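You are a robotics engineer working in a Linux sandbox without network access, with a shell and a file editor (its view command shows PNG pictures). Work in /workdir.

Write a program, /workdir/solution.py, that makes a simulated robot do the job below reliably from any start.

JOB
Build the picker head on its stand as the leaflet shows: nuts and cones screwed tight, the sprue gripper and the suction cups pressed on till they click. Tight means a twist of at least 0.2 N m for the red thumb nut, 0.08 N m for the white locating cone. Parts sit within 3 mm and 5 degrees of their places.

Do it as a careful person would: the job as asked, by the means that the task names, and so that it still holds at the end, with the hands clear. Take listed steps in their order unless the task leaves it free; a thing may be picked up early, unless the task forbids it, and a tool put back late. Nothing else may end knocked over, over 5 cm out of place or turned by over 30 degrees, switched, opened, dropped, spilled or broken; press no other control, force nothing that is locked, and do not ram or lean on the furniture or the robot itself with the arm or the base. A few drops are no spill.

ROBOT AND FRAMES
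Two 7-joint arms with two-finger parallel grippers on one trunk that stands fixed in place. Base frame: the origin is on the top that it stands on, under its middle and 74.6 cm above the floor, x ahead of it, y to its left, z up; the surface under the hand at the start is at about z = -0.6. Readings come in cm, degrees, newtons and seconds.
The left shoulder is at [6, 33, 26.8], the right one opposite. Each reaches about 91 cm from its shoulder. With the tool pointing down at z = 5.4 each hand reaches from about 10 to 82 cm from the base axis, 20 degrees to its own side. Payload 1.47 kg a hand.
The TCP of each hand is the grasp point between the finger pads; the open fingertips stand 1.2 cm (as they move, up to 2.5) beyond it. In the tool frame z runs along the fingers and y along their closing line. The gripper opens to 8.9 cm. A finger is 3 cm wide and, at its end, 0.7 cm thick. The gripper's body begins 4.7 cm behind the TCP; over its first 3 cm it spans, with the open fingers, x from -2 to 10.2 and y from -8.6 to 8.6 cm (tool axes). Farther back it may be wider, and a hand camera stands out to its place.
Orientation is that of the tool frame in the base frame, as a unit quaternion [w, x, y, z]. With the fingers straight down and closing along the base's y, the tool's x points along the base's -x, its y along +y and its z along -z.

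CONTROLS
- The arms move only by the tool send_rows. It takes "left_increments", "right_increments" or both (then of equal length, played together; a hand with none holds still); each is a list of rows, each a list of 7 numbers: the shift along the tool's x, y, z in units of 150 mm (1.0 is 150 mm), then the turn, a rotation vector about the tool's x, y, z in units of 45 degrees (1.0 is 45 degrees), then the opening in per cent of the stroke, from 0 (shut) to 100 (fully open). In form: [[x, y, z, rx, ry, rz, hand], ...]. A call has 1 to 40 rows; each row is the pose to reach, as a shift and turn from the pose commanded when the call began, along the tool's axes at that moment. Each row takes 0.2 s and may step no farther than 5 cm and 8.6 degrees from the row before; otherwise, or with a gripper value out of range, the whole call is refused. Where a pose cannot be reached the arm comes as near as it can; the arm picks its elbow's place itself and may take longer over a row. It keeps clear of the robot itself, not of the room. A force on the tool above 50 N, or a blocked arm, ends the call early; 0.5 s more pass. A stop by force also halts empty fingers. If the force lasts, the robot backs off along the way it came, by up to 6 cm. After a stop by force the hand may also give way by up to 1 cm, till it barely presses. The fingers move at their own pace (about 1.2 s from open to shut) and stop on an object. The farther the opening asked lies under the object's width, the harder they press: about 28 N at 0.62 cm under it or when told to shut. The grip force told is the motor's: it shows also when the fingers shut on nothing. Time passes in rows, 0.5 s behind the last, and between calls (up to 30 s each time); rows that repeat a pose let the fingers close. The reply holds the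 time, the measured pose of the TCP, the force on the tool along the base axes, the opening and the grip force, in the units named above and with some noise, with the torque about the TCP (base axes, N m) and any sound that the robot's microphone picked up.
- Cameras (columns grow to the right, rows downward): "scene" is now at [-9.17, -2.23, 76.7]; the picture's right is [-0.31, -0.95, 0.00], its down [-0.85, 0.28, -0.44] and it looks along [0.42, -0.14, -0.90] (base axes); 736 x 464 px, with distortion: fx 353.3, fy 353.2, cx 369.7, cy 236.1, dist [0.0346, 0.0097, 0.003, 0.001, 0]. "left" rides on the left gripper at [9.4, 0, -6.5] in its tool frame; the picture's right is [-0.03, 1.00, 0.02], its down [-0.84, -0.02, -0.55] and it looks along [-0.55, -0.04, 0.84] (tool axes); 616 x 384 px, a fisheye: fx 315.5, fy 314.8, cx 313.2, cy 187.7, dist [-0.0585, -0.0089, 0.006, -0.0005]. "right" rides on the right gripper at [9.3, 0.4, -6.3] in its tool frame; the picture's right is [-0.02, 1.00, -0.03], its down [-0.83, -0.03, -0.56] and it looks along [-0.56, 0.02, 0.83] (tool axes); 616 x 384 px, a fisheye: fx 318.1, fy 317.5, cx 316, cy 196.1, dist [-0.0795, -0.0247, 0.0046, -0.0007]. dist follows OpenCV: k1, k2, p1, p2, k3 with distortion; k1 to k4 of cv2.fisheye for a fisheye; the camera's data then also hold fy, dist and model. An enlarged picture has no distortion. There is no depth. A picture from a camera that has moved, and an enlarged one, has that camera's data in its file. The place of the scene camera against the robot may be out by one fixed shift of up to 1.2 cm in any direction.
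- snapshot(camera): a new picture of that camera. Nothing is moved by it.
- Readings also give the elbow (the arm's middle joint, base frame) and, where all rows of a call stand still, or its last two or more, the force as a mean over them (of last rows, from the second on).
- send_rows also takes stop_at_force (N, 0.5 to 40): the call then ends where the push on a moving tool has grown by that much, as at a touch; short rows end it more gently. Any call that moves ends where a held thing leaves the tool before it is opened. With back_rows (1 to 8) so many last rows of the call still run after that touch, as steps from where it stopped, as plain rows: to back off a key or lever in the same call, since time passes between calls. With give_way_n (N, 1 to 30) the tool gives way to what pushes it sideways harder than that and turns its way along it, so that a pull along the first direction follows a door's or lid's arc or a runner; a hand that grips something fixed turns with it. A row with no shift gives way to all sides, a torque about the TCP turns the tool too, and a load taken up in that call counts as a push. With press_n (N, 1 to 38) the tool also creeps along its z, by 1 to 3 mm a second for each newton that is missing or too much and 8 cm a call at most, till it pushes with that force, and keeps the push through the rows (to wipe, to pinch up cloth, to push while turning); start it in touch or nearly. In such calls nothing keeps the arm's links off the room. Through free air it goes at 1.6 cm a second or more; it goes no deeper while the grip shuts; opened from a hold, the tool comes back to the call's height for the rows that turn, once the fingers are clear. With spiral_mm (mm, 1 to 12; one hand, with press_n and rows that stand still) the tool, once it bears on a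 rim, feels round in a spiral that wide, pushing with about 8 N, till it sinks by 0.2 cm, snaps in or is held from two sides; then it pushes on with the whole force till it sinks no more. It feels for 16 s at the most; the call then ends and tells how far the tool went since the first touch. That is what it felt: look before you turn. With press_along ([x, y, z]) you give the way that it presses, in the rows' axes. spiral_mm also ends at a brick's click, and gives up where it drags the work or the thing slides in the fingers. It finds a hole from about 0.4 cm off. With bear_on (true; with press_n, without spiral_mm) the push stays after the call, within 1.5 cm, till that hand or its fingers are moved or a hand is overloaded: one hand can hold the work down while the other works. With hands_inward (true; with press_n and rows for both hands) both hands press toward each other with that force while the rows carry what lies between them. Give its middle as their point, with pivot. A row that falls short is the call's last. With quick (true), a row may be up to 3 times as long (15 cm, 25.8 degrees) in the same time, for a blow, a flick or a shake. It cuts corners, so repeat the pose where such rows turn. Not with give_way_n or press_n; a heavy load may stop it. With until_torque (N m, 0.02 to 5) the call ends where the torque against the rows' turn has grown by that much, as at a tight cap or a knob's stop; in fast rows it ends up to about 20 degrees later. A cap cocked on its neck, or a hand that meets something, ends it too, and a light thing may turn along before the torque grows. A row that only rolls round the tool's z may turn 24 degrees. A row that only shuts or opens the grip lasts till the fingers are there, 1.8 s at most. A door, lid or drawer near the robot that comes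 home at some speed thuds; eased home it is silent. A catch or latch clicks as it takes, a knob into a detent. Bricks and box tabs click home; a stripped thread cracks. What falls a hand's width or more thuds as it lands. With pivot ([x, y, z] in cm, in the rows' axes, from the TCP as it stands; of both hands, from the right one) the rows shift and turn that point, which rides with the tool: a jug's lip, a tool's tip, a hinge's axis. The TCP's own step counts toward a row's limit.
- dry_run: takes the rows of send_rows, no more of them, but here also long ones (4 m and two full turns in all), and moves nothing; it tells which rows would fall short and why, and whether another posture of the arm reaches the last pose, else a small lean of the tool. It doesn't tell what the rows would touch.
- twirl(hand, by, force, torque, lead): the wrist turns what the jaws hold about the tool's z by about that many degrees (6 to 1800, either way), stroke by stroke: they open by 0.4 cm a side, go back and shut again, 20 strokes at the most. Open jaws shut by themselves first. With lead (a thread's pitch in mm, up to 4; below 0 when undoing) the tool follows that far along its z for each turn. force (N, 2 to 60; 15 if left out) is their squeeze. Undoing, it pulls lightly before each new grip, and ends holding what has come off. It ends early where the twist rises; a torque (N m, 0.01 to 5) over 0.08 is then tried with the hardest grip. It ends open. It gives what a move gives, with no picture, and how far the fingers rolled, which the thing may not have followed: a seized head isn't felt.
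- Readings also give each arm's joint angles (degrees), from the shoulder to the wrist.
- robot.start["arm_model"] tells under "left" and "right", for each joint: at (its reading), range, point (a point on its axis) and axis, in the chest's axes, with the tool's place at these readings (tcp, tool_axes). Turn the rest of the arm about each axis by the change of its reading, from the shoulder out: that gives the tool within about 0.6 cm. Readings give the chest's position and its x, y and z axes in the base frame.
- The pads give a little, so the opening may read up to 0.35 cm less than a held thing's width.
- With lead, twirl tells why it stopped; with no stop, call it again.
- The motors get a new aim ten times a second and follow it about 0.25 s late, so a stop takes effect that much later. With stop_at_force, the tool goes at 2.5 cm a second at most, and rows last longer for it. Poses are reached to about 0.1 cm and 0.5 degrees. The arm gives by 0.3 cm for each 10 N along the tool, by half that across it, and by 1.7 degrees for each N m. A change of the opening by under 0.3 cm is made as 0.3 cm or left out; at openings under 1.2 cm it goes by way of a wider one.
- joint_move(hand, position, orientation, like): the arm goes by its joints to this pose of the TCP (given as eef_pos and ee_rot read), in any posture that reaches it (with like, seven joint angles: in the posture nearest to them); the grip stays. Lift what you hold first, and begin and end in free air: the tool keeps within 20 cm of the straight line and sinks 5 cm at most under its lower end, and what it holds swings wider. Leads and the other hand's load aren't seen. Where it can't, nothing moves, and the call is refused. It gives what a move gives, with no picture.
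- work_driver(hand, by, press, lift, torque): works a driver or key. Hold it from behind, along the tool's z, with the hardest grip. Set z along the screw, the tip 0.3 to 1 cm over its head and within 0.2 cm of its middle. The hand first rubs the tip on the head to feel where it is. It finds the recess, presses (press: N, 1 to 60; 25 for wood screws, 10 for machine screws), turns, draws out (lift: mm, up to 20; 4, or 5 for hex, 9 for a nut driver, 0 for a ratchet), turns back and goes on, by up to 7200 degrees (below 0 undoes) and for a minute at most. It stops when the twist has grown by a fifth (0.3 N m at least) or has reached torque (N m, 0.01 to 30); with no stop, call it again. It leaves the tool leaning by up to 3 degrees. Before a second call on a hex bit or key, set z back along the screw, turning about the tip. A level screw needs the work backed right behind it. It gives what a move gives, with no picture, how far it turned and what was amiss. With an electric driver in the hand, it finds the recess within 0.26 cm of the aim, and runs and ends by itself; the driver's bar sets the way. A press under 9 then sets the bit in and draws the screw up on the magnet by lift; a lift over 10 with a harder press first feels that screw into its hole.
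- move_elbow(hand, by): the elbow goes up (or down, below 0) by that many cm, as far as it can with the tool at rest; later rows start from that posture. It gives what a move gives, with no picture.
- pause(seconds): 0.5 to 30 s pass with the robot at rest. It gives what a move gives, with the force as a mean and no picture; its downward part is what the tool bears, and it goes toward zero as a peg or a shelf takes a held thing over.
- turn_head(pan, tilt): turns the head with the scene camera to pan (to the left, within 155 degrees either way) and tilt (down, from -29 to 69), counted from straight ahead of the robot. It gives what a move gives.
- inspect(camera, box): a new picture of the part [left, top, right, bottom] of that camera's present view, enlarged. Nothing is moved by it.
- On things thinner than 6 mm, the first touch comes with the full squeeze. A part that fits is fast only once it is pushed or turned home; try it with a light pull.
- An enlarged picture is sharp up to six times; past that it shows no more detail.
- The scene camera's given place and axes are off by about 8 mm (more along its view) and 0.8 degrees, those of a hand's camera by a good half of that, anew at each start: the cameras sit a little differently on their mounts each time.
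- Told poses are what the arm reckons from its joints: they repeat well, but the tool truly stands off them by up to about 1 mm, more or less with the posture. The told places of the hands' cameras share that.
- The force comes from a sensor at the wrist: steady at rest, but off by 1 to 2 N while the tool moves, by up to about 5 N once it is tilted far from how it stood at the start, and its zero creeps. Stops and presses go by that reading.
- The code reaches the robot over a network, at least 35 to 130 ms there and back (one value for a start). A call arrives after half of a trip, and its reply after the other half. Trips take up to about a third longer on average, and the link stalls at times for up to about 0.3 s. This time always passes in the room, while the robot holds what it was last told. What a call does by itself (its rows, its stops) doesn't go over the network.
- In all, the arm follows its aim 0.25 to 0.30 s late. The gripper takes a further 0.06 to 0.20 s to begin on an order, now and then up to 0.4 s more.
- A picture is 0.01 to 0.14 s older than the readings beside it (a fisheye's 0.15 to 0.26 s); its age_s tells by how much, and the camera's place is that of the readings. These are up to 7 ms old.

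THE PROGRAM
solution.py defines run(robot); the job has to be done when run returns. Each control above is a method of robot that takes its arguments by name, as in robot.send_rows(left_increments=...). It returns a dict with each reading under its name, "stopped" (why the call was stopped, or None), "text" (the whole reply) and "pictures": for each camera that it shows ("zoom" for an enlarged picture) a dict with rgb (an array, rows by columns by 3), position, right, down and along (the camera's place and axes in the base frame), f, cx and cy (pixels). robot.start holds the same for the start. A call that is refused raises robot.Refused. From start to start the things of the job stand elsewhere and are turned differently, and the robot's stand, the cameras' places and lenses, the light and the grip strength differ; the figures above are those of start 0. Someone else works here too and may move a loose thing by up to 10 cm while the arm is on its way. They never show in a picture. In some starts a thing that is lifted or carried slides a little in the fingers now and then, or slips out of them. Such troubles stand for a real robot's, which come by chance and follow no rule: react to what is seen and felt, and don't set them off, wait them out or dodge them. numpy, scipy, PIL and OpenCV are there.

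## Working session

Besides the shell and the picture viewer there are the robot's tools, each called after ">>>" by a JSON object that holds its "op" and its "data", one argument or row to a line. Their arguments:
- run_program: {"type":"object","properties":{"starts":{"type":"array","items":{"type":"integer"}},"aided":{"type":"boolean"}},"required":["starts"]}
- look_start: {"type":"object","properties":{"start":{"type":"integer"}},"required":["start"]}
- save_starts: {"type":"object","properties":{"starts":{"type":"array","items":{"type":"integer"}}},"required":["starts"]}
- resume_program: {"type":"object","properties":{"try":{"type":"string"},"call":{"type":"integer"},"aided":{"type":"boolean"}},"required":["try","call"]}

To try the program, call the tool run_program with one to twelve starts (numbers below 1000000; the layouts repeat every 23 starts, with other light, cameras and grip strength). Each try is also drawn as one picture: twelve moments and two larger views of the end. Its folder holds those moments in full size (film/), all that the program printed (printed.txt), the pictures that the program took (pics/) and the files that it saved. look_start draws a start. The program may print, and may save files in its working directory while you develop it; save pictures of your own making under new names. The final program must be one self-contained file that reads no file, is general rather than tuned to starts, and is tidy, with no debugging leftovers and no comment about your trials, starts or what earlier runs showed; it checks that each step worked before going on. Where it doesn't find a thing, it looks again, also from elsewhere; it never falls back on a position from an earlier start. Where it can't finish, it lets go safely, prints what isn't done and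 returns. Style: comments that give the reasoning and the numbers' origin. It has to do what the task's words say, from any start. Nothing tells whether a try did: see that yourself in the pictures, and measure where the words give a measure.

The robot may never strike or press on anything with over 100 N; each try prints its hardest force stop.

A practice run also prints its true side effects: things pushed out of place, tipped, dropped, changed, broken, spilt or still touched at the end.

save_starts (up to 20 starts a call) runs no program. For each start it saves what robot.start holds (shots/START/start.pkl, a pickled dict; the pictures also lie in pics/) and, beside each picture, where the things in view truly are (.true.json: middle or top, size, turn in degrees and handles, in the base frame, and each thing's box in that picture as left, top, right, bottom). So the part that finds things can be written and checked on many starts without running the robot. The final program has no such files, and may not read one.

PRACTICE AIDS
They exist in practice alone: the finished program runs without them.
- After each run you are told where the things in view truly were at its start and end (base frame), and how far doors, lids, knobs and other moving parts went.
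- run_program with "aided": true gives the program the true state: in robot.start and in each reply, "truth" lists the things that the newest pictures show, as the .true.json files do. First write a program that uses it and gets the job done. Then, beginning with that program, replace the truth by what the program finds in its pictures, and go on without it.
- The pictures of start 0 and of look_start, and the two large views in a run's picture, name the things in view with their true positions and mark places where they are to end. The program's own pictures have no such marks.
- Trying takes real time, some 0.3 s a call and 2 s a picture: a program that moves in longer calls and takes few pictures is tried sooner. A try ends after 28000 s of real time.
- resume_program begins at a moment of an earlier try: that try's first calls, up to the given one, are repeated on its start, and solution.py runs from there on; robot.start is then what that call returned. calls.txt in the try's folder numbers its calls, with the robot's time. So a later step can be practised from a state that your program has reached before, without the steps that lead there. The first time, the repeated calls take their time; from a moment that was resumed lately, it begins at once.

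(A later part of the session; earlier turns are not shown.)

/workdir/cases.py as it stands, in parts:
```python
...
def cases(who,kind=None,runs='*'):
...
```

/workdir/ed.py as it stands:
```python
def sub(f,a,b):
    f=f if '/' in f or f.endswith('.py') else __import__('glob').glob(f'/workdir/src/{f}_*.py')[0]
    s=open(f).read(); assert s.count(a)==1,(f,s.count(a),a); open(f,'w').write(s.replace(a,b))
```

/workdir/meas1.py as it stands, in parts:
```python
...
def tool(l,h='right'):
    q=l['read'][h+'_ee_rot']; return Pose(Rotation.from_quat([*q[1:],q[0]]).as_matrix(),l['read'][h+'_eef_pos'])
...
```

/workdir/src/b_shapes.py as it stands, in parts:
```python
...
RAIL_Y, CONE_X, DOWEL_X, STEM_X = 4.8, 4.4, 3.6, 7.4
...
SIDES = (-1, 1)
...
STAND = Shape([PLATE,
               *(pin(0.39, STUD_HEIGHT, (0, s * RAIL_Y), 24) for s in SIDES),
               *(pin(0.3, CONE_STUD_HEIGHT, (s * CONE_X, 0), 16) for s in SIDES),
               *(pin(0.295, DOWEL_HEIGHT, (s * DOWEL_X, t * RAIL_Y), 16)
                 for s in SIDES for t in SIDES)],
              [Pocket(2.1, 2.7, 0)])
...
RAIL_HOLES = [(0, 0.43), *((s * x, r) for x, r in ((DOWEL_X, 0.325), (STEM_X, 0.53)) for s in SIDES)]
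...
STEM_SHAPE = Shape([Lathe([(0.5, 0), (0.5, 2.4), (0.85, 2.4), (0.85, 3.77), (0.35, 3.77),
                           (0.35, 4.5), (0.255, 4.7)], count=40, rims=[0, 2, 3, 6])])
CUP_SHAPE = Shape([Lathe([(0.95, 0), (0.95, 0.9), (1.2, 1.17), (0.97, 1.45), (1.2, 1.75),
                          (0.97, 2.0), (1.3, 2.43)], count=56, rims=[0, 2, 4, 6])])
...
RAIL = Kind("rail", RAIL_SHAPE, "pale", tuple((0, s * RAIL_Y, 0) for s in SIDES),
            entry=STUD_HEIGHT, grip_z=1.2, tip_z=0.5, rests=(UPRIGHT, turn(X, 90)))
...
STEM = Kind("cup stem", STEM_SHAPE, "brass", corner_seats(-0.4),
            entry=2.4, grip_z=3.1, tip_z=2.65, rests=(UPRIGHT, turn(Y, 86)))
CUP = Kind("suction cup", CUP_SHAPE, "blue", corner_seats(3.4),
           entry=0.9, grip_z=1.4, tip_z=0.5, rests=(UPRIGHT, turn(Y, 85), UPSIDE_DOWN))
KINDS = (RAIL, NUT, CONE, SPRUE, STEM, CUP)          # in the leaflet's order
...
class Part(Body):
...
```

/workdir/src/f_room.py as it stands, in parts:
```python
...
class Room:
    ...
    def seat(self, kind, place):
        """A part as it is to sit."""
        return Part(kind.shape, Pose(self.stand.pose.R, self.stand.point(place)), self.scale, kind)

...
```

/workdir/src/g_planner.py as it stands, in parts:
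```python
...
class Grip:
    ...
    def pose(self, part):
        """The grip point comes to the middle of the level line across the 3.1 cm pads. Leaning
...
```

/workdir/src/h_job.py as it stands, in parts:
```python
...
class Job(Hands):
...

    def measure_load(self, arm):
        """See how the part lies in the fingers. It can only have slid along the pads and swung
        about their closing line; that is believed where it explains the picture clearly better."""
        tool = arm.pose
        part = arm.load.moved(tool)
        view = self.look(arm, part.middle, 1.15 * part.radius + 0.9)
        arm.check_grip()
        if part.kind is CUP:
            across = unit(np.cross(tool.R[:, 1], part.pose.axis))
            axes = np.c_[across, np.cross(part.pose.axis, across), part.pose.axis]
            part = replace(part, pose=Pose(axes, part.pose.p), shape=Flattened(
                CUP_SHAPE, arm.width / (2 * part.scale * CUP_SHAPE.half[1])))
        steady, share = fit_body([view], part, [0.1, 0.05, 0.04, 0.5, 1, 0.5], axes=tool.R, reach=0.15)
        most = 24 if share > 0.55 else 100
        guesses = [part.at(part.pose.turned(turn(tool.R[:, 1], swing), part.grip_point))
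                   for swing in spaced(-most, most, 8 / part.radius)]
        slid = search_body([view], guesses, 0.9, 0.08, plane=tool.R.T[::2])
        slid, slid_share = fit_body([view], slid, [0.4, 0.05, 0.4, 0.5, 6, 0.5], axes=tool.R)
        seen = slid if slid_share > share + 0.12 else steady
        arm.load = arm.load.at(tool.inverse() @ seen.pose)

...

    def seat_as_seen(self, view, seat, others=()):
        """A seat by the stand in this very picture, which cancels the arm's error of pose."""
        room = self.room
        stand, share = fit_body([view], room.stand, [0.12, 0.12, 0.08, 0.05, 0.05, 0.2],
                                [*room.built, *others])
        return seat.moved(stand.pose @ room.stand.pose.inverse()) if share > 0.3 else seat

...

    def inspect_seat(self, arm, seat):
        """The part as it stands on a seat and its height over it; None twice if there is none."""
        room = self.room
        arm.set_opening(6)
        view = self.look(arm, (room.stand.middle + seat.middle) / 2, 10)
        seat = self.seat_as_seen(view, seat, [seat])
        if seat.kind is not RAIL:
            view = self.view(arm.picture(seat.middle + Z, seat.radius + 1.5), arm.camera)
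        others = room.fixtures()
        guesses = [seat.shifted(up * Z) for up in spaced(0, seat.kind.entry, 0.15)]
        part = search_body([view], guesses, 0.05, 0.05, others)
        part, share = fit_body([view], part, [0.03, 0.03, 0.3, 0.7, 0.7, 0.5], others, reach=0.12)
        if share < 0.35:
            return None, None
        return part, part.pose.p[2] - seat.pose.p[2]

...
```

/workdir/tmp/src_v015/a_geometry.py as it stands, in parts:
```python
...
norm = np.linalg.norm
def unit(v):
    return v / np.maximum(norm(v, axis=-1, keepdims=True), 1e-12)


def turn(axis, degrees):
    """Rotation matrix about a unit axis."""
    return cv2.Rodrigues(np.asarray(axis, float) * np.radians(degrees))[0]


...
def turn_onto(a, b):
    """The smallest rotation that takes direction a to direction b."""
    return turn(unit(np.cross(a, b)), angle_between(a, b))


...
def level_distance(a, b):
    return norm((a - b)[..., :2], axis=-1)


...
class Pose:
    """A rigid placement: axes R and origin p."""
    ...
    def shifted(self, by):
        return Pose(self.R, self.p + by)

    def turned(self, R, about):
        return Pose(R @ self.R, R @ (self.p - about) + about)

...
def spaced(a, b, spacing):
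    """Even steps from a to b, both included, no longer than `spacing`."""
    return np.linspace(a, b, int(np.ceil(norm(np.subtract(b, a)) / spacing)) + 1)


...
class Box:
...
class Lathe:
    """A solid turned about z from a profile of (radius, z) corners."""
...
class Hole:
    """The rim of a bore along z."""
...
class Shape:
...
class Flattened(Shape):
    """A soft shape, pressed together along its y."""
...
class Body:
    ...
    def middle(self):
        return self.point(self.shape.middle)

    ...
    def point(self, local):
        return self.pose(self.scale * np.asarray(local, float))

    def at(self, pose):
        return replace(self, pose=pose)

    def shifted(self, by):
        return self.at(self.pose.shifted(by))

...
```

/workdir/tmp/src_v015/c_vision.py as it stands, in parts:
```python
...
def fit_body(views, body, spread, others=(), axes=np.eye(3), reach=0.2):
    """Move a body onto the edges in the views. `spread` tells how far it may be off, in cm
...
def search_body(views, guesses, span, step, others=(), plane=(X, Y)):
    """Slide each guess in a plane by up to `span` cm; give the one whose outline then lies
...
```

```bash
cd /workdir && python3 lg.py 016_start2 153 160 all | cut -c1-220; python3 lg.py 016_start4 920 927 all | cut -c1-220; grep -h -A3 "locate  = cup" runs/016_start*/log.txt | head -0; grep -h -A6 "locate  = cup" runs/016_start*/log.txt | grep "rows . [12] " | cut -c1-200 | head -40
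```

```text
  . 153 inspect R {box: [220 89 410 279]}
  ~ fit_resting cup@[21.28 4.99 0.65]/0 moved [0.02 0.02 0.00] [-0.00 0.00 -0.00] share 0.88
  ~ fit_resting cup@[21.36 4.77 0.63]/85 moved [0.02 0.05 -0.00] [0.00 -0.00 0.16] share 0.22
  ~ fit_resting cup@[20.82 3.81 0.64]/85 moved [-0.11 -0.01 0.00] [-0.00 0.00 0.98] share 0.17
  ~ fit_resting cup@[21.43 4.43 0.65]/180 moved [0.07 -0.04 0.00] [0.00 -0.00 -0.00] share 0.24
  ~ fit_resting cup@[21.28 4.99 0.65]/0 moved [-0.01 -0.02 0.00] [-0.00 0.00 -0.00] share 0.88
  ~ fit_resting cup@[21.28 4.99 0.66]/0 moved [0.00 0.00 0.00] [-0.00 0.00 -0.00] share 0.88
  < locate  = cup@[21.28 4.99 0.65]/0
  . 154 263.2 rows R 1 [21.31 5.01 9.45] F [-0.2 0.3 -0.3] w 4.16 0.0
  . 155 266.9 rows R 15 {s4} [21.25 4.99 2.37] F [-0.3 0.1 -0.1] w 4.16 0.0
  . 156 269.0 rows R 1 [21.27 4.99 2.40] F [-0.2 0.2 0.0] w 2.4 6.6 STOP: the held thing left the tool
  . 157 270.2 rows R 2 [21.27 4.99 2.41] F [-0.1 0.2 0.2] w 2.44 8.6 STOP: the held thing left the tool
  . 158 271.4 rows R 3 [21.23 4.97 4.48] F [-0.2 0.3 -0.2] w 2.24 4.4
  . 159 272.6 rows R 3 [21.27 5.01 9.46] F [0.0 0.3 0.0] w 2.24 4.0
 > put_down R
  > approach R[39.77 7.68 2.41]y-60p0o4.2c0.5
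  < route R = ([50 21 0 113 0 46 -70])
  . 160 275.2 joint_move R [39.79 7.66 9.39] F [-0.3 0.3 -0.1] w 2.24 4.0 [48 21 2 114 -1 46 -69]
 . 920 1928.1 rows L 1 [5.54 -20.65 10.00] F [-0.7 0.3 0.1] w 3.75 0.0
 . 921 1931.5 rows L 14 {s4} [5.52 -20.63 3.02] F [-1.3 0.0 0.1] w 3.75 0.2
 . 922 1933.1 rows L 1 [5.50 -20.64 3.02] F [-0.8 0.0 0.2] w 1.68 21.1
 . 923 1933.7 rows L 2 [5.50 -20.64 3.02] F [-0.9 0.2 0.1] w 2.53 0.8 STOP: the held thing left the tool
 . 924 1934.9 rows L 1 [5.51 -20.64 3.01] F [-0.8 0.3 0.2] w 3.75 0.1
 . 925 1936.2 rows L 3 [5.46 -20.62 5.10] F [-1.0 0.1 0.2] w 3.75 0.1
 . 926 1937.4 rows L 3 [5.50 -20.64 10.08] F [-1.0 0.0 0.1] w 3.75 0.1
 ! pick TROUBLE the fingers did not get the suction cup
> recover the fingers did not get the suction cup
> update_map 
> survey 1
 . 927 1939.1 rows L 1 [5.49 -20.65 10.04] F [-1.0 -0.2 0.1] w 8.88 0.1
    . 173 299.4 rows L 1 [31.61 -28.16 9.26] F [0.2, -0.1, 0.6] w 3.89 0.1
    . 175 305.2 rows L 1 [31.69 -28.31 2.43] F [-0.2, -0.1, 0.4] w 2.21 4.5
    . 176 306.2 rows L 2 [31.69 -28.31 2.43] F [-0.1, 0.0, 0.6] w 2.21 5.3
    . 154 263.2 rows R 1 [21.31 5.01 9.45] F [-0.2, 0.3, -0.3] w 4.16 0.0
    . 156 269.0 rows R 1 [21.27 4.99 2.40] F [-0.2, 0.2, 0.0] w 2.4 6.6 STOP: stopped in row 1 (right hand): the held thing left the tool
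    . 157 270.2 rows R 2 [21.27 4.99 2.41] F [-0.1, 0.2, 0.2] w 2.44 8.6 STOP: stopped in row 2 (right hand): the held thing left the tool
 . 804 1761.7 rows R 1 [18.03 24.26 9.41] F [0.7, -0.1, 0.3] w 4.16 0.0
 . 806 1766.8 rows R 1 [18.03 24.23 2.44] F [0.4, 0.3, 0.8] w 2.12 6.7
 . 807 1767.8 rows R 2 [18.03 24.23 2.44] F [0.4, 0.2, 1.1] w 2.12 6.9
 . 786 1719.0 rows L 1 [29.37 13.81 9.85] F [-0.8, 0.4, 0.2] w 3.75 0.1
 . 788 1724.3 rows L 1 [29.37 13.79 2.97] F [-0.9, 0.0, 0.7] w 1.96 6.1
 . 789 1725.3 rows L 2 [29.37 13.79 2.97] F [-1.0, 0.0, 0.6] w 1.96 5.3
   . 840 1796.5 rows R 1 [27.92 -59.97 9.95] F [0.2, 1.1, -0.4] w 3.84 0.1
   . 842 1801.5 rows R 1 [27.90 -59.91 2.91] F [0.7, 0.8, 0.4] w 2.0 5.1
   . 843 1802.6 rows R 2 [27.89 -59.91 2.91] F [0.7, 0.7, 0.4] w 2.0 5.3
 . 872 1851.6 rows L 1 [29.40 3.95 9.94] F [-1.3, 0.1, 0.0] w 3.84 0.2
 . 874 1856.4 rows L 1 [29.30 3.97 2.95] F [-1.2, -0.1, 0.5] w 2.0 4.7
 . 875 1857.4 rows L 2 [29.30 3.97 2.95] F [-1.1, -0.1, 0.7] w 2.0 4.7
   . 920 1928.1 rows L 1 [5.54 -20.65 10.00] F [-0.7, 0.3, 0.1] w 3.75 0.0
   . 922 1933.1 rows L 1 [5.50 -20.64 3.02] F [-0.8, 0.0, 0.2] w 1.68 21.1
   . 923 1933.7 rows L 2 [5.50 -20.64 3.02] F [-0.9, 0.2, 0.1] w 2.53 0.8 STOP: stopped in row 1 (left hand): the held thing left the tool
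   . 924 1934.9 rows L 1 [5.51 -20.64 3.01] F [-0.8, 0.3, 0.2] w 3.75 0.1
   . 973 2019.8 rows R 1 [5.39 -20.75 10.10] F [1.5, 2.1, 1.0] w 3.75 0.1
   . 975 2025.5 rows R 1 [5.43 -20.78 3.16] F [1.1, 2.0, 1.5] w 1.96 5.1
   . 976 2026.5 rows R 2 [5.43 -20.78 3.16] F [1.2, 2.2, 1.7] w 1.96 5.9
 . 1010 2078.6 rows L 1 [23.53 4.55 9.91] F [-1.0, 0.0, -0.2] w 3.75 0.0
 . 1012 2083.3 rows L 1 [23.56 4.50 2.95] F [-1.0, 0.1, -0.2] w 1.77 0.0
 . 1013 2084.3 rows L 2 [23.57 4.50 2.96] F [-1.2, 0.0, -0.4] w 1.77 0.0
 . 1014 2085.7 rows L 1 [23.56 4.50 2.95] F [-1.1, 0.0, -0.2] w 3.75 0.0
```

```bash
cd /workdir && cat cases.py mkset.py; cat dev.py | head -30; cat tmp/m1.txt
```

```text
exec(open('/workdir/dev.py').read())
def cases(who,kind=None,runs='*'):
    for fn in sorted(glob.glob(f'/workdir/tmp/set/{runs}.pkl')):
        for d in pickle.load(open(fn,'rb')):
            if d['who'] not in who or (kind and d['kind']!=kind.name): continue
            K=[k for k in KINDS if k.name==d['kind']]; d['tool']=Pose(*d['tool']); d['id']=f"{d['run'].replace('_start','.')}:{d['n']}"
            d['view']=View({**d['pic'],'rgb':cv2.imdecode(d['pic']['rgb'],-1)},Camera(Pose(*d['cam'][:2]),*d['cam'][2:]),[Body(finger_shape(d['w']),d['tool'])],[])
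            d['stand']=Body(STAND,Pose(*d['stand']),d['k'])
            d['body']=Part(K[0].shape,Pose(d['R'],d['p']),d['k'],K[0]) if K else Body(STAND,Pose(d['R'],d['p']),d['k'])
            if K: d['t']=min([t for t in d['truth'] or [] if t['name'].split()[-1]==d['kind'].split()[-1]],key=lambda t:norm(t['centre']-d['body'].middle),default=None)
            yield d
"""mkset.py RUN... : stores close-up cases (one per picture) in tmp/set/RUN.pkl"""
import sys; RUNS=sys.argv[1:]
exec(open('/workdir/dbg.py').read()); use('016_start0'); os.makedirs('tmp/set',exist_ok=True)
for run in sorted(r for R in RUNS for r in glob.glob(f'/workdir/runs/{R}*')):
    if not os.path.exists(run+'/fits.pkl'): continue
    out={}
    for f in fits(run):
        key=f['n'],f['who']
        if f['who']=='sight_stand' or key in out and f['who']!='fit_resting' : f.clear(); continue
        if key in out and out[key]['share']>=f['share']: f.clear(); continue
        v=f['view']; d={k:f[k] for k in('n','who','kind','R','p','k','share','cam','stand','level','truth','hand')}
        d.update(pic={**v.picture,'rgb':cv2.imencode('.png',v.rgb)[1]},tool=(f['tool'].R,f['tool'].p),w=2*(v.own_bodies[0].shape.solids[1].middle[1]-.34),run=os.path.basename(run)); out[key]=d; f.clear()
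    pickle.dump(list(out.values()),open(f'tmp/set/{os.path.basename(run)}.pkl','wb')); print(run,len(out))
import glob,pickle,json,sys,time
for f in sorted(glob.glob('/workdir/src/*.py')): exec(compile(open(f).read(),f,'exec'))
def draw(view,bodies,others=(),match=None,im=None):
    im=view.rgb[:,:,::-1].copy() if im is None else im
    for b in bodies:
        o=Outline(view,b,[x for x in [*bodies,*others] if x is not b])
        good=np.ones(len(o.pixels),bool)
        if match and len(good): o.match(match); good=(o.weights>0)&(abs(o.offsets)<1.5)
        for u,g in zip(o.pixels,good): cv2.circle(im,tuple(np.round(u*8).astype(int)),8,(0,255,0) if g else (255,0,255),-1,cv2.LINE_AA,3)
    return im
def tile(ims,out,sz=None,cols=3,labels=None):
    H=max(i.shape[0] for i in ims);W=max(i.shape[1] for i in ims);o=[]
    for k,im in enumerate(ims):
        c=np.zeros((H,W,3),np.uint8); c[:im.shape[0],:im.shape[1]]=im
        if sz: c=cv2.resize(c,(sz,sz*H//W),interpolation=cv2.INTER_AREA)
        if labels is not None: cv2.putText(c,str(labels[k]),(5,16),0,.5,(0,255,255),1,cv2.LINE_AA)
        o.append(c)
    while len(o)%cols: o.append(o[0]*0)
    cv2.imwrite(out,np.vstack([np.hstack(o[i:i+cols]) for i in range(0,len(o),cols)]))
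def tri(views,px):
    A=np.zeros((3,3));b=np.zeros(3)
    for v,u in zip(views,px):
        d=v.rays(np.array(u,float));M=np.eye(3)-np.outer(d,d);A+=M;b+=M@v.pose.p
    return np.linalg.solve(A,b)
np.set_printoptions(precision=3,suppress=True,linewidth=160)
def offline(start):
    class Rb: pass
    Rb.start=pickle.load(open(f'/workdir/shots/{start}/start.pkl','rb'))
    link=Link(Rb); return dict(left=Arm(link,'left'),right=Arm(link,'right'))
def mkview(p,A,cams):
```

```bash
cd /workdir && cat > tmp/e2.py <<'E'
from ed import sub
sub('b','''STEM_SHAPE = Shape([Lathe([(0.5, 0), (0.5, 2.4), (0.85, 2.4), (0.85, 3.77), (0.35, 3.77),
                           (0.35, 4.5), (0.255, 4.7)], count=40, rims=[0, 2, 3, 6])])''',
'''STEM_SHAPE = Shape([Lathe([(0.5, 0), (0.5, 2.4), (0.85, 2.4), (0.85, 3.73), (0.815, 3.77),
                           (0.35, 3.77), (0.35, 4.5), (0.255, 4.7)], count=40, rims=[0, 2, 4, 5, 7])])''')
E
cat > tmp/v1.py <<'E'
exec(open('/workdir/cases.py').read())
import collections
def mk(p,rims): return Shape([Lathe(p,count=40,rims=rims)])
V={'old':STEM_SHAPE}
for name,(zc,rt,zt) in dict(a=(3.73,.815,3.77),b=(3.7,.8,3.8),c=(3.72,.77,3.8),d=(3.76,.81,3.8),e=(3.79,.84,3.8)).items():
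    V[name]=mk([(0.5,0),(0.5,2.4),(0.85,2.4),(0.85,zc),(rt,zt),(0.35,zt),(0.35,4.5),(0.255,4.7)],[0,2,4,5,7])
R=collections.defaultdict(list)
for d in cases(['measure_load','inspect_seat','fit_resting'],STEM):
    if not d['t'] or norm(d['t']['centre']-d['body'].middle)>1: continue
    v=d['view']; row=[]
    for n,S in V.items():
        b=replace(d['body'],shape=S); b=b.at(Pose(p=b.pose.p)); b=b.shifted(d['t']['centre']-b.middle)
        b=search_body([v],[b],.2,.04); b,s=fit_body([v],b,[.1,.1,.04,.5,.5,.5],reach=.08); R[d['who'],n].append(s)
for k,v in R.items(): print(k,len(v),np.round(np.percentile(v,[0,25,50,75]),2))
E
python3 tmp/v1.py
```

```text
('fit_resting', 'old') 21 [0.48 0.63 0.69 0.74]
('fit_resting', 'a') 21 [0.66 0.74 0.82 0.91]
('fit_resting', 'b') 21 [0.63 0.73 0.81 0.89]
('fit_resting', 'c') 21 [0.48 0.62 0.69 0.76]
('fit_resting', 'd') 21 [0.62 0.72 0.82 0.88]
('fit_resting', 'e') 21 [0.52 0.65 0.7  0.75]
('measure_load', 'old') 17 [0.44 0.59 0.66 0.74]
('measure_load', 'a') 17 [0.56 0.72 0.82 0.91]
('measure_load', 'b') 17 [0.68 0.72 0.75 0.86]
('measure_load', 'c') 17 [0.56 0.6  0.67 0.75]
('measure_load', 'd') 17 [0.67 0.71 0.75 0.86]
('measure_load', 'e') 17 [0.56 0.63 0.67 0.76]
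('inspect_seat', 'old') 12 [0.54 0.57 0.61 0.63]
('inspect_seat', 'a') 12 [0.71 0.72 0.74 0.78]
('inspect_seat', 'b') 12 [0.68 0.71 0.75 0.77]
('inspect_seat', 'c') 12 [0.53 0.56 0.59 0.6 ]
('inspect_seat', 'd') 12 [0.71 0.72 0.75 0.77]
('inspect_seat', 'e') 12 [0.55 0.61 0.63 0.68]
```

```bash
cd /workdir && sed -i 's/(0.85, 3.73), (0.815, 3.77)/(0.85, 3.74), (0.81, 3.78)/; s/(0.35, 3.77), (0.35, 4.5), (0.255, 4.7)\], count=40, rims=\[0, 2, 4/(0.35, 3.78), (0.35, 4.5), (0.255, 4.7)], count=40, rims=[0, 2, 4/' tmp/e2.py && PYTHONPATH=. python3 tmp/e2.py && grep -A1 ^STEM_SHAPE src/b_shapes.py && cat > tmp/v2.py <<'E'
exec(open('/workdir/cases.py').read())
import collections
def est(view,part,tool):
    steady=search_body([view],[part],.2,.04,plane=tool.R.T[:2])
    steady, share = fit_body([view], steady, [0.1, 0.05, 0.04, 0.5, 1, 0.5], axes=tool.R, reach=0.1)
    most = 24 if share > 0.55 else 100
    guesses = [part.at(part.pose.turned(turn(tool.R[:, 1], swing), part.grip_point)).shifted(tool.R[:,1]*((steady.middle-part.middle)@tool.R[:,1])*(share>.5)) for swing in spaced(-most, most, 8 / part.radius)]
    slid = search_body([view], guesses, 0.9, 0.08, plane=tool.R.T[::2])
    slid, slid_share = fit_body([view], slid, [0.4, 0.1, 0.4, 0.5, 6, 0.5], axes=tool.R)
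    return steady,share,slid,slid_share
for K in KINDS:
  out=[]
  for d in cases(['measure_load'],K):
    if not d['t'] or norm(d['t']['centre']-d['body'].middle)>1 or d['body'].lean>10: continue
    v=d['view']; T=d['tool']; b=d['body']; b=b.at(b.pose.turned(turn_onto(b.pose.axis,Z),b.middle)); b=b.shifted(d['t']['centre']-b.middle)
    if K is CUP: b=replace(b,pose=Pose(T.R@np.diag([-1,1,-1]),b.pose.p),shape=Flattened(CUP_SHAPE,d['w']/(2.6*b.scale)))
    s,a,sl,c=est(v,b,T); out.append([a,c,*((s.pose.p-b.pose.p)@T.R),*((sl.pose.p-b.pose.p)@T.R),sl.lean])
  o=np.array(out); print(K.name,len(o)); print(np.round(np.percentile(o,[0,50,100],axis=0),2))
E
python3 tmp/v2.py; cat tmp/m1.txt
```

```text
STEM_SHAPE = Shape([Lathe([(0.5, 0), (0.5, 2.4), (0.85, 2.4), (0.85, 3.74), (0.81, 3.78),
                           (0.35, 3.78), (0.35, 4.5), (0.255, 4.7)], count=40, rims=[0, 2, 4, 5, 7])])
rail 15
[[ 0.85  0.8  -0.12 -0.04 -0.04 -0.06 -0.04 -0.09  0.01]
 [ 0.97  0.97  0.01  0.01  0.    0.02  0.01  0.01  0.23]
 [ 0.98  1.    0.07  0.09  0.02  0.09  0.09  0.62 18.71]]
thumb nut 20
[[ 0.34  0.8  -0.14 -0.07 -0.02 -0.38 -0.07 -0.38  0.49]
 [ 0.93  0.92 -0.01  0.   -0.    0.01  0.   -0.03  1.01]
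 [ 0.99  0.98  0.12  0.16  0.01  0.65  0.19  0.46 51.21]]
locating cone 24
[[ 0.36  0.4  -0.2  -0.06 -0.05 -0.37 -0.07 -1.29  0.11]
 [ 0.78  0.8  -0.06  0.01 -0.   -0.04  0.01 -0.05  0.58]
 [ 0.88  0.92  0.22  0.15  0.01  0.34  0.15  0.45 20.  ]]
sprue gripper 14
[[ 0.52  0.56 -0.13 -0.05 -0.01 -0.16 -0.05 -0.06  0.05]
 [ 0.69  0.71 -0.08  0.02  0.   -0.08  0.03  0.    0.69]
 [ 0.82  0.86  0.04  0.16  0.01  0.1   0.16  0.09  2.72]]
cup stem 17
[[ 0.62  0.72 -0.18 -0.06 -0.   -0.25 -0.06 -0.01  0.29]
 [ 0.88  0.91 -0.07  0.02  0.01 -0.16  0.02  0.09  0.77]
 [ 0.99  0.99 -0.02  0.19  0.03 -0.1   0.19  0.16  1.26]]
suction cup 8
[[ 0.36  0.66 -0.21 -0.07 -0.01 -0.14 -0.07 -0.24  0.4 ]
 [ 0.74  0.82 -0.03 -0.03 -0.   -0.02 -0.01 -0.04  1.69]
 [ 0.86  0.9   0.02  0.08  0.01  0.11  0.08  0.03  2.56]]
5 built 15 86s 636 6 0 
```

```bash
cd /workdir && cat > tmp/v3.py <<'E'
exec(open('/workdir/cases.py').read())
last=None
for d in cases(['seat_as_seen','inspect_seat'],None,'016*'):
    if d['who']=='seat_as_seen': last=d; continue
    b=d['body']; K=b.kind; S=last['body']; st=[t for t in d['truth'] if t['name'].endswith('stand')]
    if not d['t'] or norm(d['t']['centre']-b.middle)>3: continue
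    place=min(K.seats,key=lambda p:norm(S.point(p)-b.pose.p)); seat=Part(K.shape,Pose(S.pose.R,S.point(place)),S.scale,K)
    seat0=Part(K.shape,Pose(S.pose.R,d['stand'].point(place)),S.scale,K)
    v=d['view']; others=[S]+[Part(q.shape,Pose(S.pose.R,S.point(p)),S.scale,q) for q in KINDS[:KINDS.index(K)] for p in q.seats]
    g=search_body([v],[seat.shifted((d['t']['centre'][2]-seat0.middle[2])*Z)],.2,.04,others)
    f,s=fit_body([v],g,[.2,.2,.2,.7,.7,.5],others,reach=.08)
    away=unit((seat.middle-v.pose.p)*[1,1,0])
    print(d['id'],K.name.split()[-1],'true',np.round(S.pose.R.T@(d['t']['centre']-seat0.middle),2),'standmove',np.round(S.pose.R.T@(S.pose.p-d['stand'].pose.p),2),round(last['share'],2),'old',round(b.pose.p[2]-seat.pose.p[2],2),round(d['share'],2),'free',np.round(S.pose.R.T@(f.middle-seat.middle),2),round(s,2),'away',np.round(S.pose.R.T@away,1)[:2])
E
python3 tmp/v3.py | sed 's/  */ /g' | awk 'NR%1==0' | cut -c1-170
```

```text
016.0:217 rail true [-0. 0.01 0.05] standmove [-0.02 0. -0.03] 0.92 old -0.03 0.96 free [0.02 0.01 0.01] 0.95 away [ 1. -0.]
016.0:245 rail true [-0.11 -0.01 0.05] standmove [-0.07 0.01 -0.02] 0.95 old 0.01 0.95 free [-0.03 0.02 -0.01] 0.96 away [ 1. -0.]
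016.0:275 nut true [-0. 0.01 0.74] standmove [-0.01 0. 0.01] 0.94 old 0.73 0.6 free [0.01 0.03 0.77] 0.61 away [ 0. -1.]
016.0:290 nut true [-0. 0.01 0.04] standmove [-0.01 0. -0.02] 0.95 old 0.03 0.72 free [-0. 0.08 0.13] 0.59 away [ 0. -1.]
016.0:359 nut true [-0.11 -0.01 0.74] standmove [-0.05 -0.01 0. ] 0.93 old 0.68 0.86 free [-0.01 -0.01 0.72] 0.64 away [-0. 1.]
016.0:373 nut true [-0.11 -0.01 0.04] standmove [-0.05 0. -0.01] 0.95 old 0.13 0.75 free [0.01 0. 0.03] 0.82 away [-0. 1.]
016.0:403 cone true [-0.1 0.01 0.34] standmove [-0.03 -0.05 -0.01] 0.85 old 0.47 0.88 free [-0.01 -0.01 0.38] 0.85 away [-1. 0.2]
016.0:416 cone true [-0.1 0.01 0.04] standmove [-0.02 -0.03 -0. ] 0.9 old 0.16 0.88 free [-0.02 -0.01 0.05] 0.84 away [-1. 0.2]
016.0:485 cone true [-0.01 -0.01 0.34] standmove [-0.03 0.01 -0.01] 0.9 old 0.46 0.89 free [-0.01 -0. 0.39] 0.87 away [1. 0.]
016.0:500 cone true [-0.01 -0.01 0.04] standmove [-0.05 0.02 -0.02] 0.91 old 0.05 0.89 free [-0.01 0. 0.07] 0.89 away [1. 0.]
016.0:572 gripper true [-0.01 -0. 0.14] standmove [-0.04 0. -0.02] 0.96 old 0.14 0.67 free [ 0.02 -0.01 0.03] 0.75 away [ 1. -0.]
016.0:585 gripper true [-0.01 -0. 0.04] standmove [-0.03 0.02 -0.01] 1.0 old -0.05 0.69 free [-0.02 -0.01 -0.02] 0.69 away [ 1. -0.]
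016.0:617 stem true [ 0.01 -0.01 -0. ] standmove [ 0. -0.02 0.01] 0.9 old 0.11 0.66 free [ 0.02 -0.08 -0.02] 0.82 away [-0.5 -0.9]
016.0:688 stem true [-0.1 -0.03 -0. ] standmove [-0.05 -0.05 -0. ] 1.0 old -0.03 0.74 free [-0.04 0.01 -0.03] 0.86 away [-0.9 0.5]
016.0:774 stem true [-0.01 0.02 -0. ] standmove [-0.01 0.01 -0. ] 1.0 old 0.15 0.63 free [ 0.1 -0.01 -0.04] 0.87 away [ 0.9 -0.5]
016.0:811 stem true [-0.12 0.1 -0. ] standmove [-0.04 -0.02 -0.02] 0.55 old 0.14 0.26 free [ 0.01 0.26 -0.05] 0.92 away [0.9 0.5]
016.2:201 rail true [-0.02 -0.03 0.02] standmove [-0.01 0.02 -0.02] 0.88 old 0.01 0.96 free [-0.04 -0.04 0.01] 0.96 away [ 1. -0.1]
016.2:229 rail true [ 0.03 -0.08 0.02] standmove [ 0.02 -0.02 0.02] 0.96 old 0.01 0.92 free [-0.03 -0.02 0.01] 0.93 away [-1. 0.1]
016.2:265 nut true [0.05 0.04 0.71] standmove [0.02 0.05 0. ] 0.87 old 0.85 0.65 free [ 0.01 -0.04 0.72] 0.65 away [-0.1 -1. ]
016.2:280 nut true [0.05 0.04 0.01] standmove [ 0. 0.05 -0.01] 0.85 old 0.12 0.55 free [0.04 0.01 0.05] 0.71 away [-0.1 -1. ]
016.2:335 nut true [ 0.1 -0.01 0.71] standmove [ 0.05 -0.01 -0.01] 0.88 old 0.88 0.63 free [0.01 0.06 0.67] 0.71 away [0.1 1. ]
016.2:350 nut true [ 0.1 -0.01 0.01] standmove [ 0.07 0. -0. ] 0.88 old 0.15 0.66 free [0.03 0.01 0.01] 0.79 away [0.1 1. ]
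016.2:407 cone true [0.03 0.04 0.39] standmove [ 0.07 0.02 -0.01] 0.98 old 0.55 0.71 free [-0.01 0. 0.42] 0.7 away [-1. 0.1]
016.2:421 cone true [ 0.03 0.04 -0.01] standmove [0.05 0.03 0.01] 0.94 old 0.18 0.76 free [-0.02 -0. 0.05] 0.74 away [-1. 0.1]
016.2:508 cone true [-0.02 -0. 0.39] standmove [-0.02 0.01 -0.01] 0.92 old 0.53 0.92 free [-0.02 0.01 0.46] 0.89 away [ 1. -0.1]
016.2:522 cone true [-0.02 -0. -0.01] standmove [-0.01 -0.02 -0. ] 0.91 old 0.16 0.9 free [-0.01 0. 0.06] 0.86 away [ 1. -0.1]
016.2:627 gripper true [ 0.04 -0.02 0.13] standmove [ 0.03 0.02 -0. ] 0.95 old -0.03 0.85 free [-0.02 -0.01 0.08] 0.71 away [-1. 0.1]
016.2:641 gripper true [-0.03 0.05 0.13] standmove [ 0.04 -0.01 -0.01] 0.98 old 0.1 0.82 free [-0.03 0.03 0.1 ] 0.81 away [-1. 0.1]
016.2:654 gripper true [ 0.04 -0.02 0.03] standmove [ 0.03 -0. -0.01] 0.96 old -0.0 0.82 free [ 0. -0.02 0.01] 0.85 away [-1. 0.1]
016.2:685 stem true [0.03 0.07 0.01] standmove [0.04 0.05 0.02] 0.9 old -0.04 0.74 free [-0.07 -0.02 -0.03] 0.84 away [-0.9 -0.4]
016.2:716 stem true [ 0.01 -0.05 0.01] standmove [ 0.08 0.02 -0. ] 0.83 old 0.0 0.68 free [-0.07 -0.02 -0.04] 0.87 away [-0.8 0.6]
016.2:752 stem true [-0.08 0.02 0.01] standmove [-0.04 0.01 0.01] 0.98 old -0.02 0.65 free [-0.01 0.02 -0.05] 0.89 away [ 0.8 -0.6]
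016.2:792 stem true [-0.02 -0.03 0.01] standmove [-0.04 -0.02 0.02] 0.77 old -0.02 0.63 free [ 0.05 0.01 -0.07] 0.88 away [0.9 0.4]
016.4:162 rail true [ 0. -0.05 0.06] standmove [-0.01 0.03 -0. ] 0.89 old 0.03 0.93 free [-0.02 0.01 0. ] 0.93 away [ 1. -0.]
016.4:193 rail true [-0.04 -0.1 0.06] standmove [ 0.03 0.06 -0.01] 0.91 old 0.02 0.94 free [-0.02 -0.03 -0.01] 0.96 away [ 1. -0.]
016.4:223 nut true [ 0. -0.05 0.69] standmove [ 0. 0.06 -0. ] 0.89 old 0.81 0.75 free [-0.03 0. 0.73] 0.62 away [ 0. -1.]
016.4:238 nut true [ 0. -0.05 -0.01] standmove [-0.04 0.07 0.01] 0.9 old 0.11 0.64 free [-0.01 0.04 0.09] 0.65 away [ 0. -1.]
016.4:271 nut true [0.05 0.01 0.69] standmove [ 0.04 0.04 -0. ] 0.88 old 0.68 0.69 free [-0. 0.01 0.67] 0.72 away [-0. 1.]
016.4:286 nut true [ 0.05 0.01 -0.01] standmove [ 0.03 0.07 -0. ] 0.87 old 0.1 0.78 free [ 0.02 0.01 -0. ] 0.81 away [-0. 1.]
016.4:395 cone true [-0.02 -0.02 0.33] standmove [ 0.03 0.08 -0.01] 0.89 old 0.42 0.86 free [ 0. -0.02 0.35] 0.84 away [-0.9 0.5]
016.4:408 cone true [-0.02 -0.02 0.03] standmove [ 0.03 0.08 -0. ] 0.92 old 0.0 0.79 free [-0. -0.03 0.08] 0.8 away [-0.9 0.5]
016.4:465 cone true [-0.03 -0.04 0.33] standmove [ 0.03 0.02 -0.01] 0.84 old 0.32 0.88 free [-0.02 0.01 0.35] 0.89 away [1. 0.]
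016.4:480 cone true [-0.03 -0.04 0.03] standmove [ 0. -0.01 -0.02] 0.85 old 0.05 0.9 free [-0.01 0. 0.07] 0.9 away [1. 0.]
016.4:580 gripper true [0.02 0.03 0.18] standmove [ 0.03 0.04 -0.01] 0.95 old -0.04 0.76 free [-0.05 0.02 0.11] 0.69 away [ 1. -0.1]
016.4:594 gripper true [ 0.03 -0.07 0.18] standmove [ 0.03 0.03 -0.01] 0.95 old 0.13 0.73 free [ 0.02 -0.01 0.1 ] 0.75 away [ 1. -0.]
016.4:608 gripper true [ 0.03 -0.07 0.08] standmove [ 0.03 0.03 -0.01] 0.98 old -0.04 0.74 free [-0.02 -0. -0.01] 0.72 away [ 1. -0.]
016.4:645 stem true [ 0.02 -0.03 -0.02] standmove [-0.01 0.06 -0.01] 0.8 old 0.01 0.8 free [-0.03 -0.03 -0.05] 0.92 away [-0.5 -0.9]
016.4:677 stem true [ 0.07 0.03 -0.02] standmove [ 0.05 0.05 -0. ] 0.94 old -0.02 0.77 free [-0.02 0.05 -0.04] 0.91 away [-0.7 0.7]
016.4:716 stem true [-0.01 -0.08 -0.02] standmove [-0.04 -0.02 0.01] 0.89 old -0.04 0.74 free [ 0. -0.07 -0.07] 0.91 away [ 0.4 -0.9]
016.4:780 stem true [-0.06 -0.03 -0.02] standmove [0.03 0. 0.01] 0.81 old -0.09 0.73 free [ 0. 0.01 -0.1 ] 0.93 away [0.8 0.5]
016.4:813 cup true [-0.08 -0.04 0.22] standmove [-0.01 -0.05 -0.02] 0.6 old 0.14 0.88 free [-0.06 0.09 0.18] 0.88 away [-0.5 -0.9]
016.4:826 cup true [ 0.02 -0.03 0.02] standmove [-0.02 0.06 0. ] 0.85 old 0.15 0.87 free [-0.05 -0.06 0.05] 0.89 away [-0.5 -0.9]
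016.4:899 cup true [ 0.08 -0.07 0.22] standmove [0.03 0.05 0. ] 0.9 old 0.15 0.87 free [ 0. -0.03 0.18] 0.88 away [-0.7 0.7]
016.4:912 cup true [-0.02 -0.08 0.02] standmove [0.04 0.03 0.01] 0.9 old 0.02 0.84 free [-0.06 -0.02 0.02] 0.84 away [-0.7 0.7]
```

```bash
cd /workdir && cat > tmp/e3.py <<'E'
from ed import sub
sub('b','''RAIL_HOLES = [(0, 0.43), *((s * x, r) for x, r in ((DOWEL_X, 0.325), (STEM_X, 0.53)) for s in SIDES)]
RAIL_SHAPE = Shape([Box(17.6, 2.2, 0, 2, counts=(30, 6, 4))],
                   [Hole((x, 0, z), r) for x, r in RAIL_HOLES for z in (0, 2)])
''','''

def rails_at(*ys, on=None):
    holes = [(0, 0.43), *((s * x, r) for x, r in ((DOWEL_X, 0.325), (STEM_X, 0.53)) for s in SIDES)]
    solids = [Box(17.6, 2.2, 0, 2, (0, y), (30, 6, 4)) for y in ys]
    marks = [Hole((x, y, z), r) for x, r in holes for y in ys for z in (0, 2)]
    return Shape([*on.solids, *solids], [*on.marks, *marks]) if on else Shape(solids, marks)


RAIL_SHAPE, STAND_WITH_RAILS = rails_at(0), rails_at(-RAIL_Y, RAIL_Y, on=STAND)
''')
sub('a','''        self.solids, self.pieces = solids, [*solids, *marks]
''','''        self.solids, self.marks, self.pieces = solids, marks, [*solids, *marks]
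''')
E
PYTHONPATH=. python3 tmp/e3.py; cat > tmp/v3.py <<'E'
exec(open('/workdir/cases.py').read())
import collections
last=None; R=collections.defaultdict(list)
for d in cases(['seat_as_seen','inspect_seat'],None,'01[56]*'):
    if d['who']=='seat_as_seen': last=d; continue
    b=d['body']; K=b.kind; S=d['stand']
    if K is RAIL: continue
    place=min(K.seats,key=lambda p:norm(S.point(p)-b.pose.p))
    mk=lambda q,p,S:Part(q.shape,Pose(S.pose.R,S.point(p)),S.scale,q)
    seat0=mk(K,place,S); there=d['t'] and level_distance(d['t']['centre'],seat0.middle)<.5
    built=[mk(q,p,S) for q in KINDS[:KINDS.index(K)] for p in q.seats]+[mk(K,p,S) for p in K.seats[:K.seats.index(place)]]
    S2,sh=fit_body([last['view']],replace(S,shape=STAND_WITH_RAILS),[0.12, 0.12, 0.08, 0.05, 0.05, 0.2],built[2:]+[seat0])
    seat=mk(K,place,S2); v=d['view']; others=[S]+built; row=[sh]
    G=[seat.shifted(up*Z) for up in spaced(0,K.entry,.1)]
    for span,spread in((.04,.1),(.12,.1),(.24,.2)):
        g=search_body([v],G,span,.04,others)
        f,s=fit_body([v],g,[spread,spread,.3,.7,.7,.5],others,reach=.08)
        row+=[f.pose.p[2]-seat.pose.p[2]-(d['t']['centre'][2]-seat0.middle[2]) if there else 0,level_distance(f.middle,seat.middle),s]
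    R[K.name,bool(there)].append(row)
for k,v in R.items(): print(k,len(v)); print(np.round(np.percentile(v,[0,50,100],axis=0),2))
E
python3 tmp/v3.py; cat tmp/m1.txt
```

```text
('thumb nut', True) 26
[[ 0.72 -0.11  0.02  0.49 -0.01  0.03  0.6  -0.04  0.03  0.59]
 [ 0.89  0.08  0.04  0.66  0.21  0.1   0.74  0.25  0.12  0.73]
 [ 0.97  0.18  0.09  0.87  0.37  0.19  0.83  0.43  0.23  0.81]]
('locating cone', True) 22
[[ 0.77 -0.    0.    0.7   0.    0.    0.7   0.01  0.    0.7 ]
 [ 0.92  0.07  0.03  0.85  0.08  0.03  0.86  0.07  0.03  0.85]
 [ 0.96  0.2   0.07  0.9   0.21  0.13  0.9   0.22  0.13  0.9 ]]
('sprue gripper', False) 6
[[0.87 0.   0.02 0.23 0.   0.05 0.22 0.   0.06 0.22]
 [0.88 0.   0.05 0.23 0.   0.09 0.24 0.   0.1  0.25]
 [0.89 0.   0.07 0.27 0.   0.13 0.27 0.   0.14 0.28]]
('thumb nut', False) 1
[[0.91 0.   0.04 0.2  0.   0.09 0.13 0.   0.1  0.14]
 [0.91 0.   0.04 0.2  0.   0.09 0.13 0.   0.1  0.14]
 [0.91 0.   0.04 0.2  0.   0.09 0.13 0.   0.1  0.14]]
('sprue gripper', True) 8
[[ 0.92 -0.2   0.01  0.7  -0.2   0.01  0.67 -0.22  0.01  0.68]
 [ 0.93 -0.12  0.04  0.75 -0.12  0.06  0.75 -0.13  0.05  0.76]
 [ 0.94 -0.03  0.07  0.84 -0.02  0.11  0.9  -0.03  0.1   0.86]]
('cup stem', True) 12
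[[ 0.87 -0.06  0.02  0.85 -0.06  0.02  0.85 -0.09  0.02  0.84]
 [ 0.91 -0.02  0.05  0.88 -0.02  0.05  0.88 -0.04  0.05  0.88]
 [ 0.95  0.07  0.08  0.93  0.07  0.08  0.93  0.03  0.09  0.93]]
('cup stem', False) 1
[[0.93 0.   0.05 0.06 0.   0.18 0.13 0.   0.27 0.1 ]
 [0.93 0.   0.05 0.06 0.   0.18 0.13 0.   0.27 0.1 ]
 [0.93 0.   0.05 0.06 0.   0.18 0.13 0.   0.27 0.1 ]]
('suction cup', True) 4
[[ 0.87 -0.01  0.05  0.84 -0.01  0.05  0.84 -0.01  0.05  0.84]
 [ 0.88  0.03  0.07  0.88  0.03  0.07  0.88  0.02  0.07  0.88]
 [ 0.91  0.07  0.08  0.89  0.07  0.08  0.89  0.07  0.09  0.89]]
5 built 15 86s 636 6 0 
100 built 5 77s 291 5 8 {'no part that is needed can be taken.': 8, 'too many troubles': 1}
```

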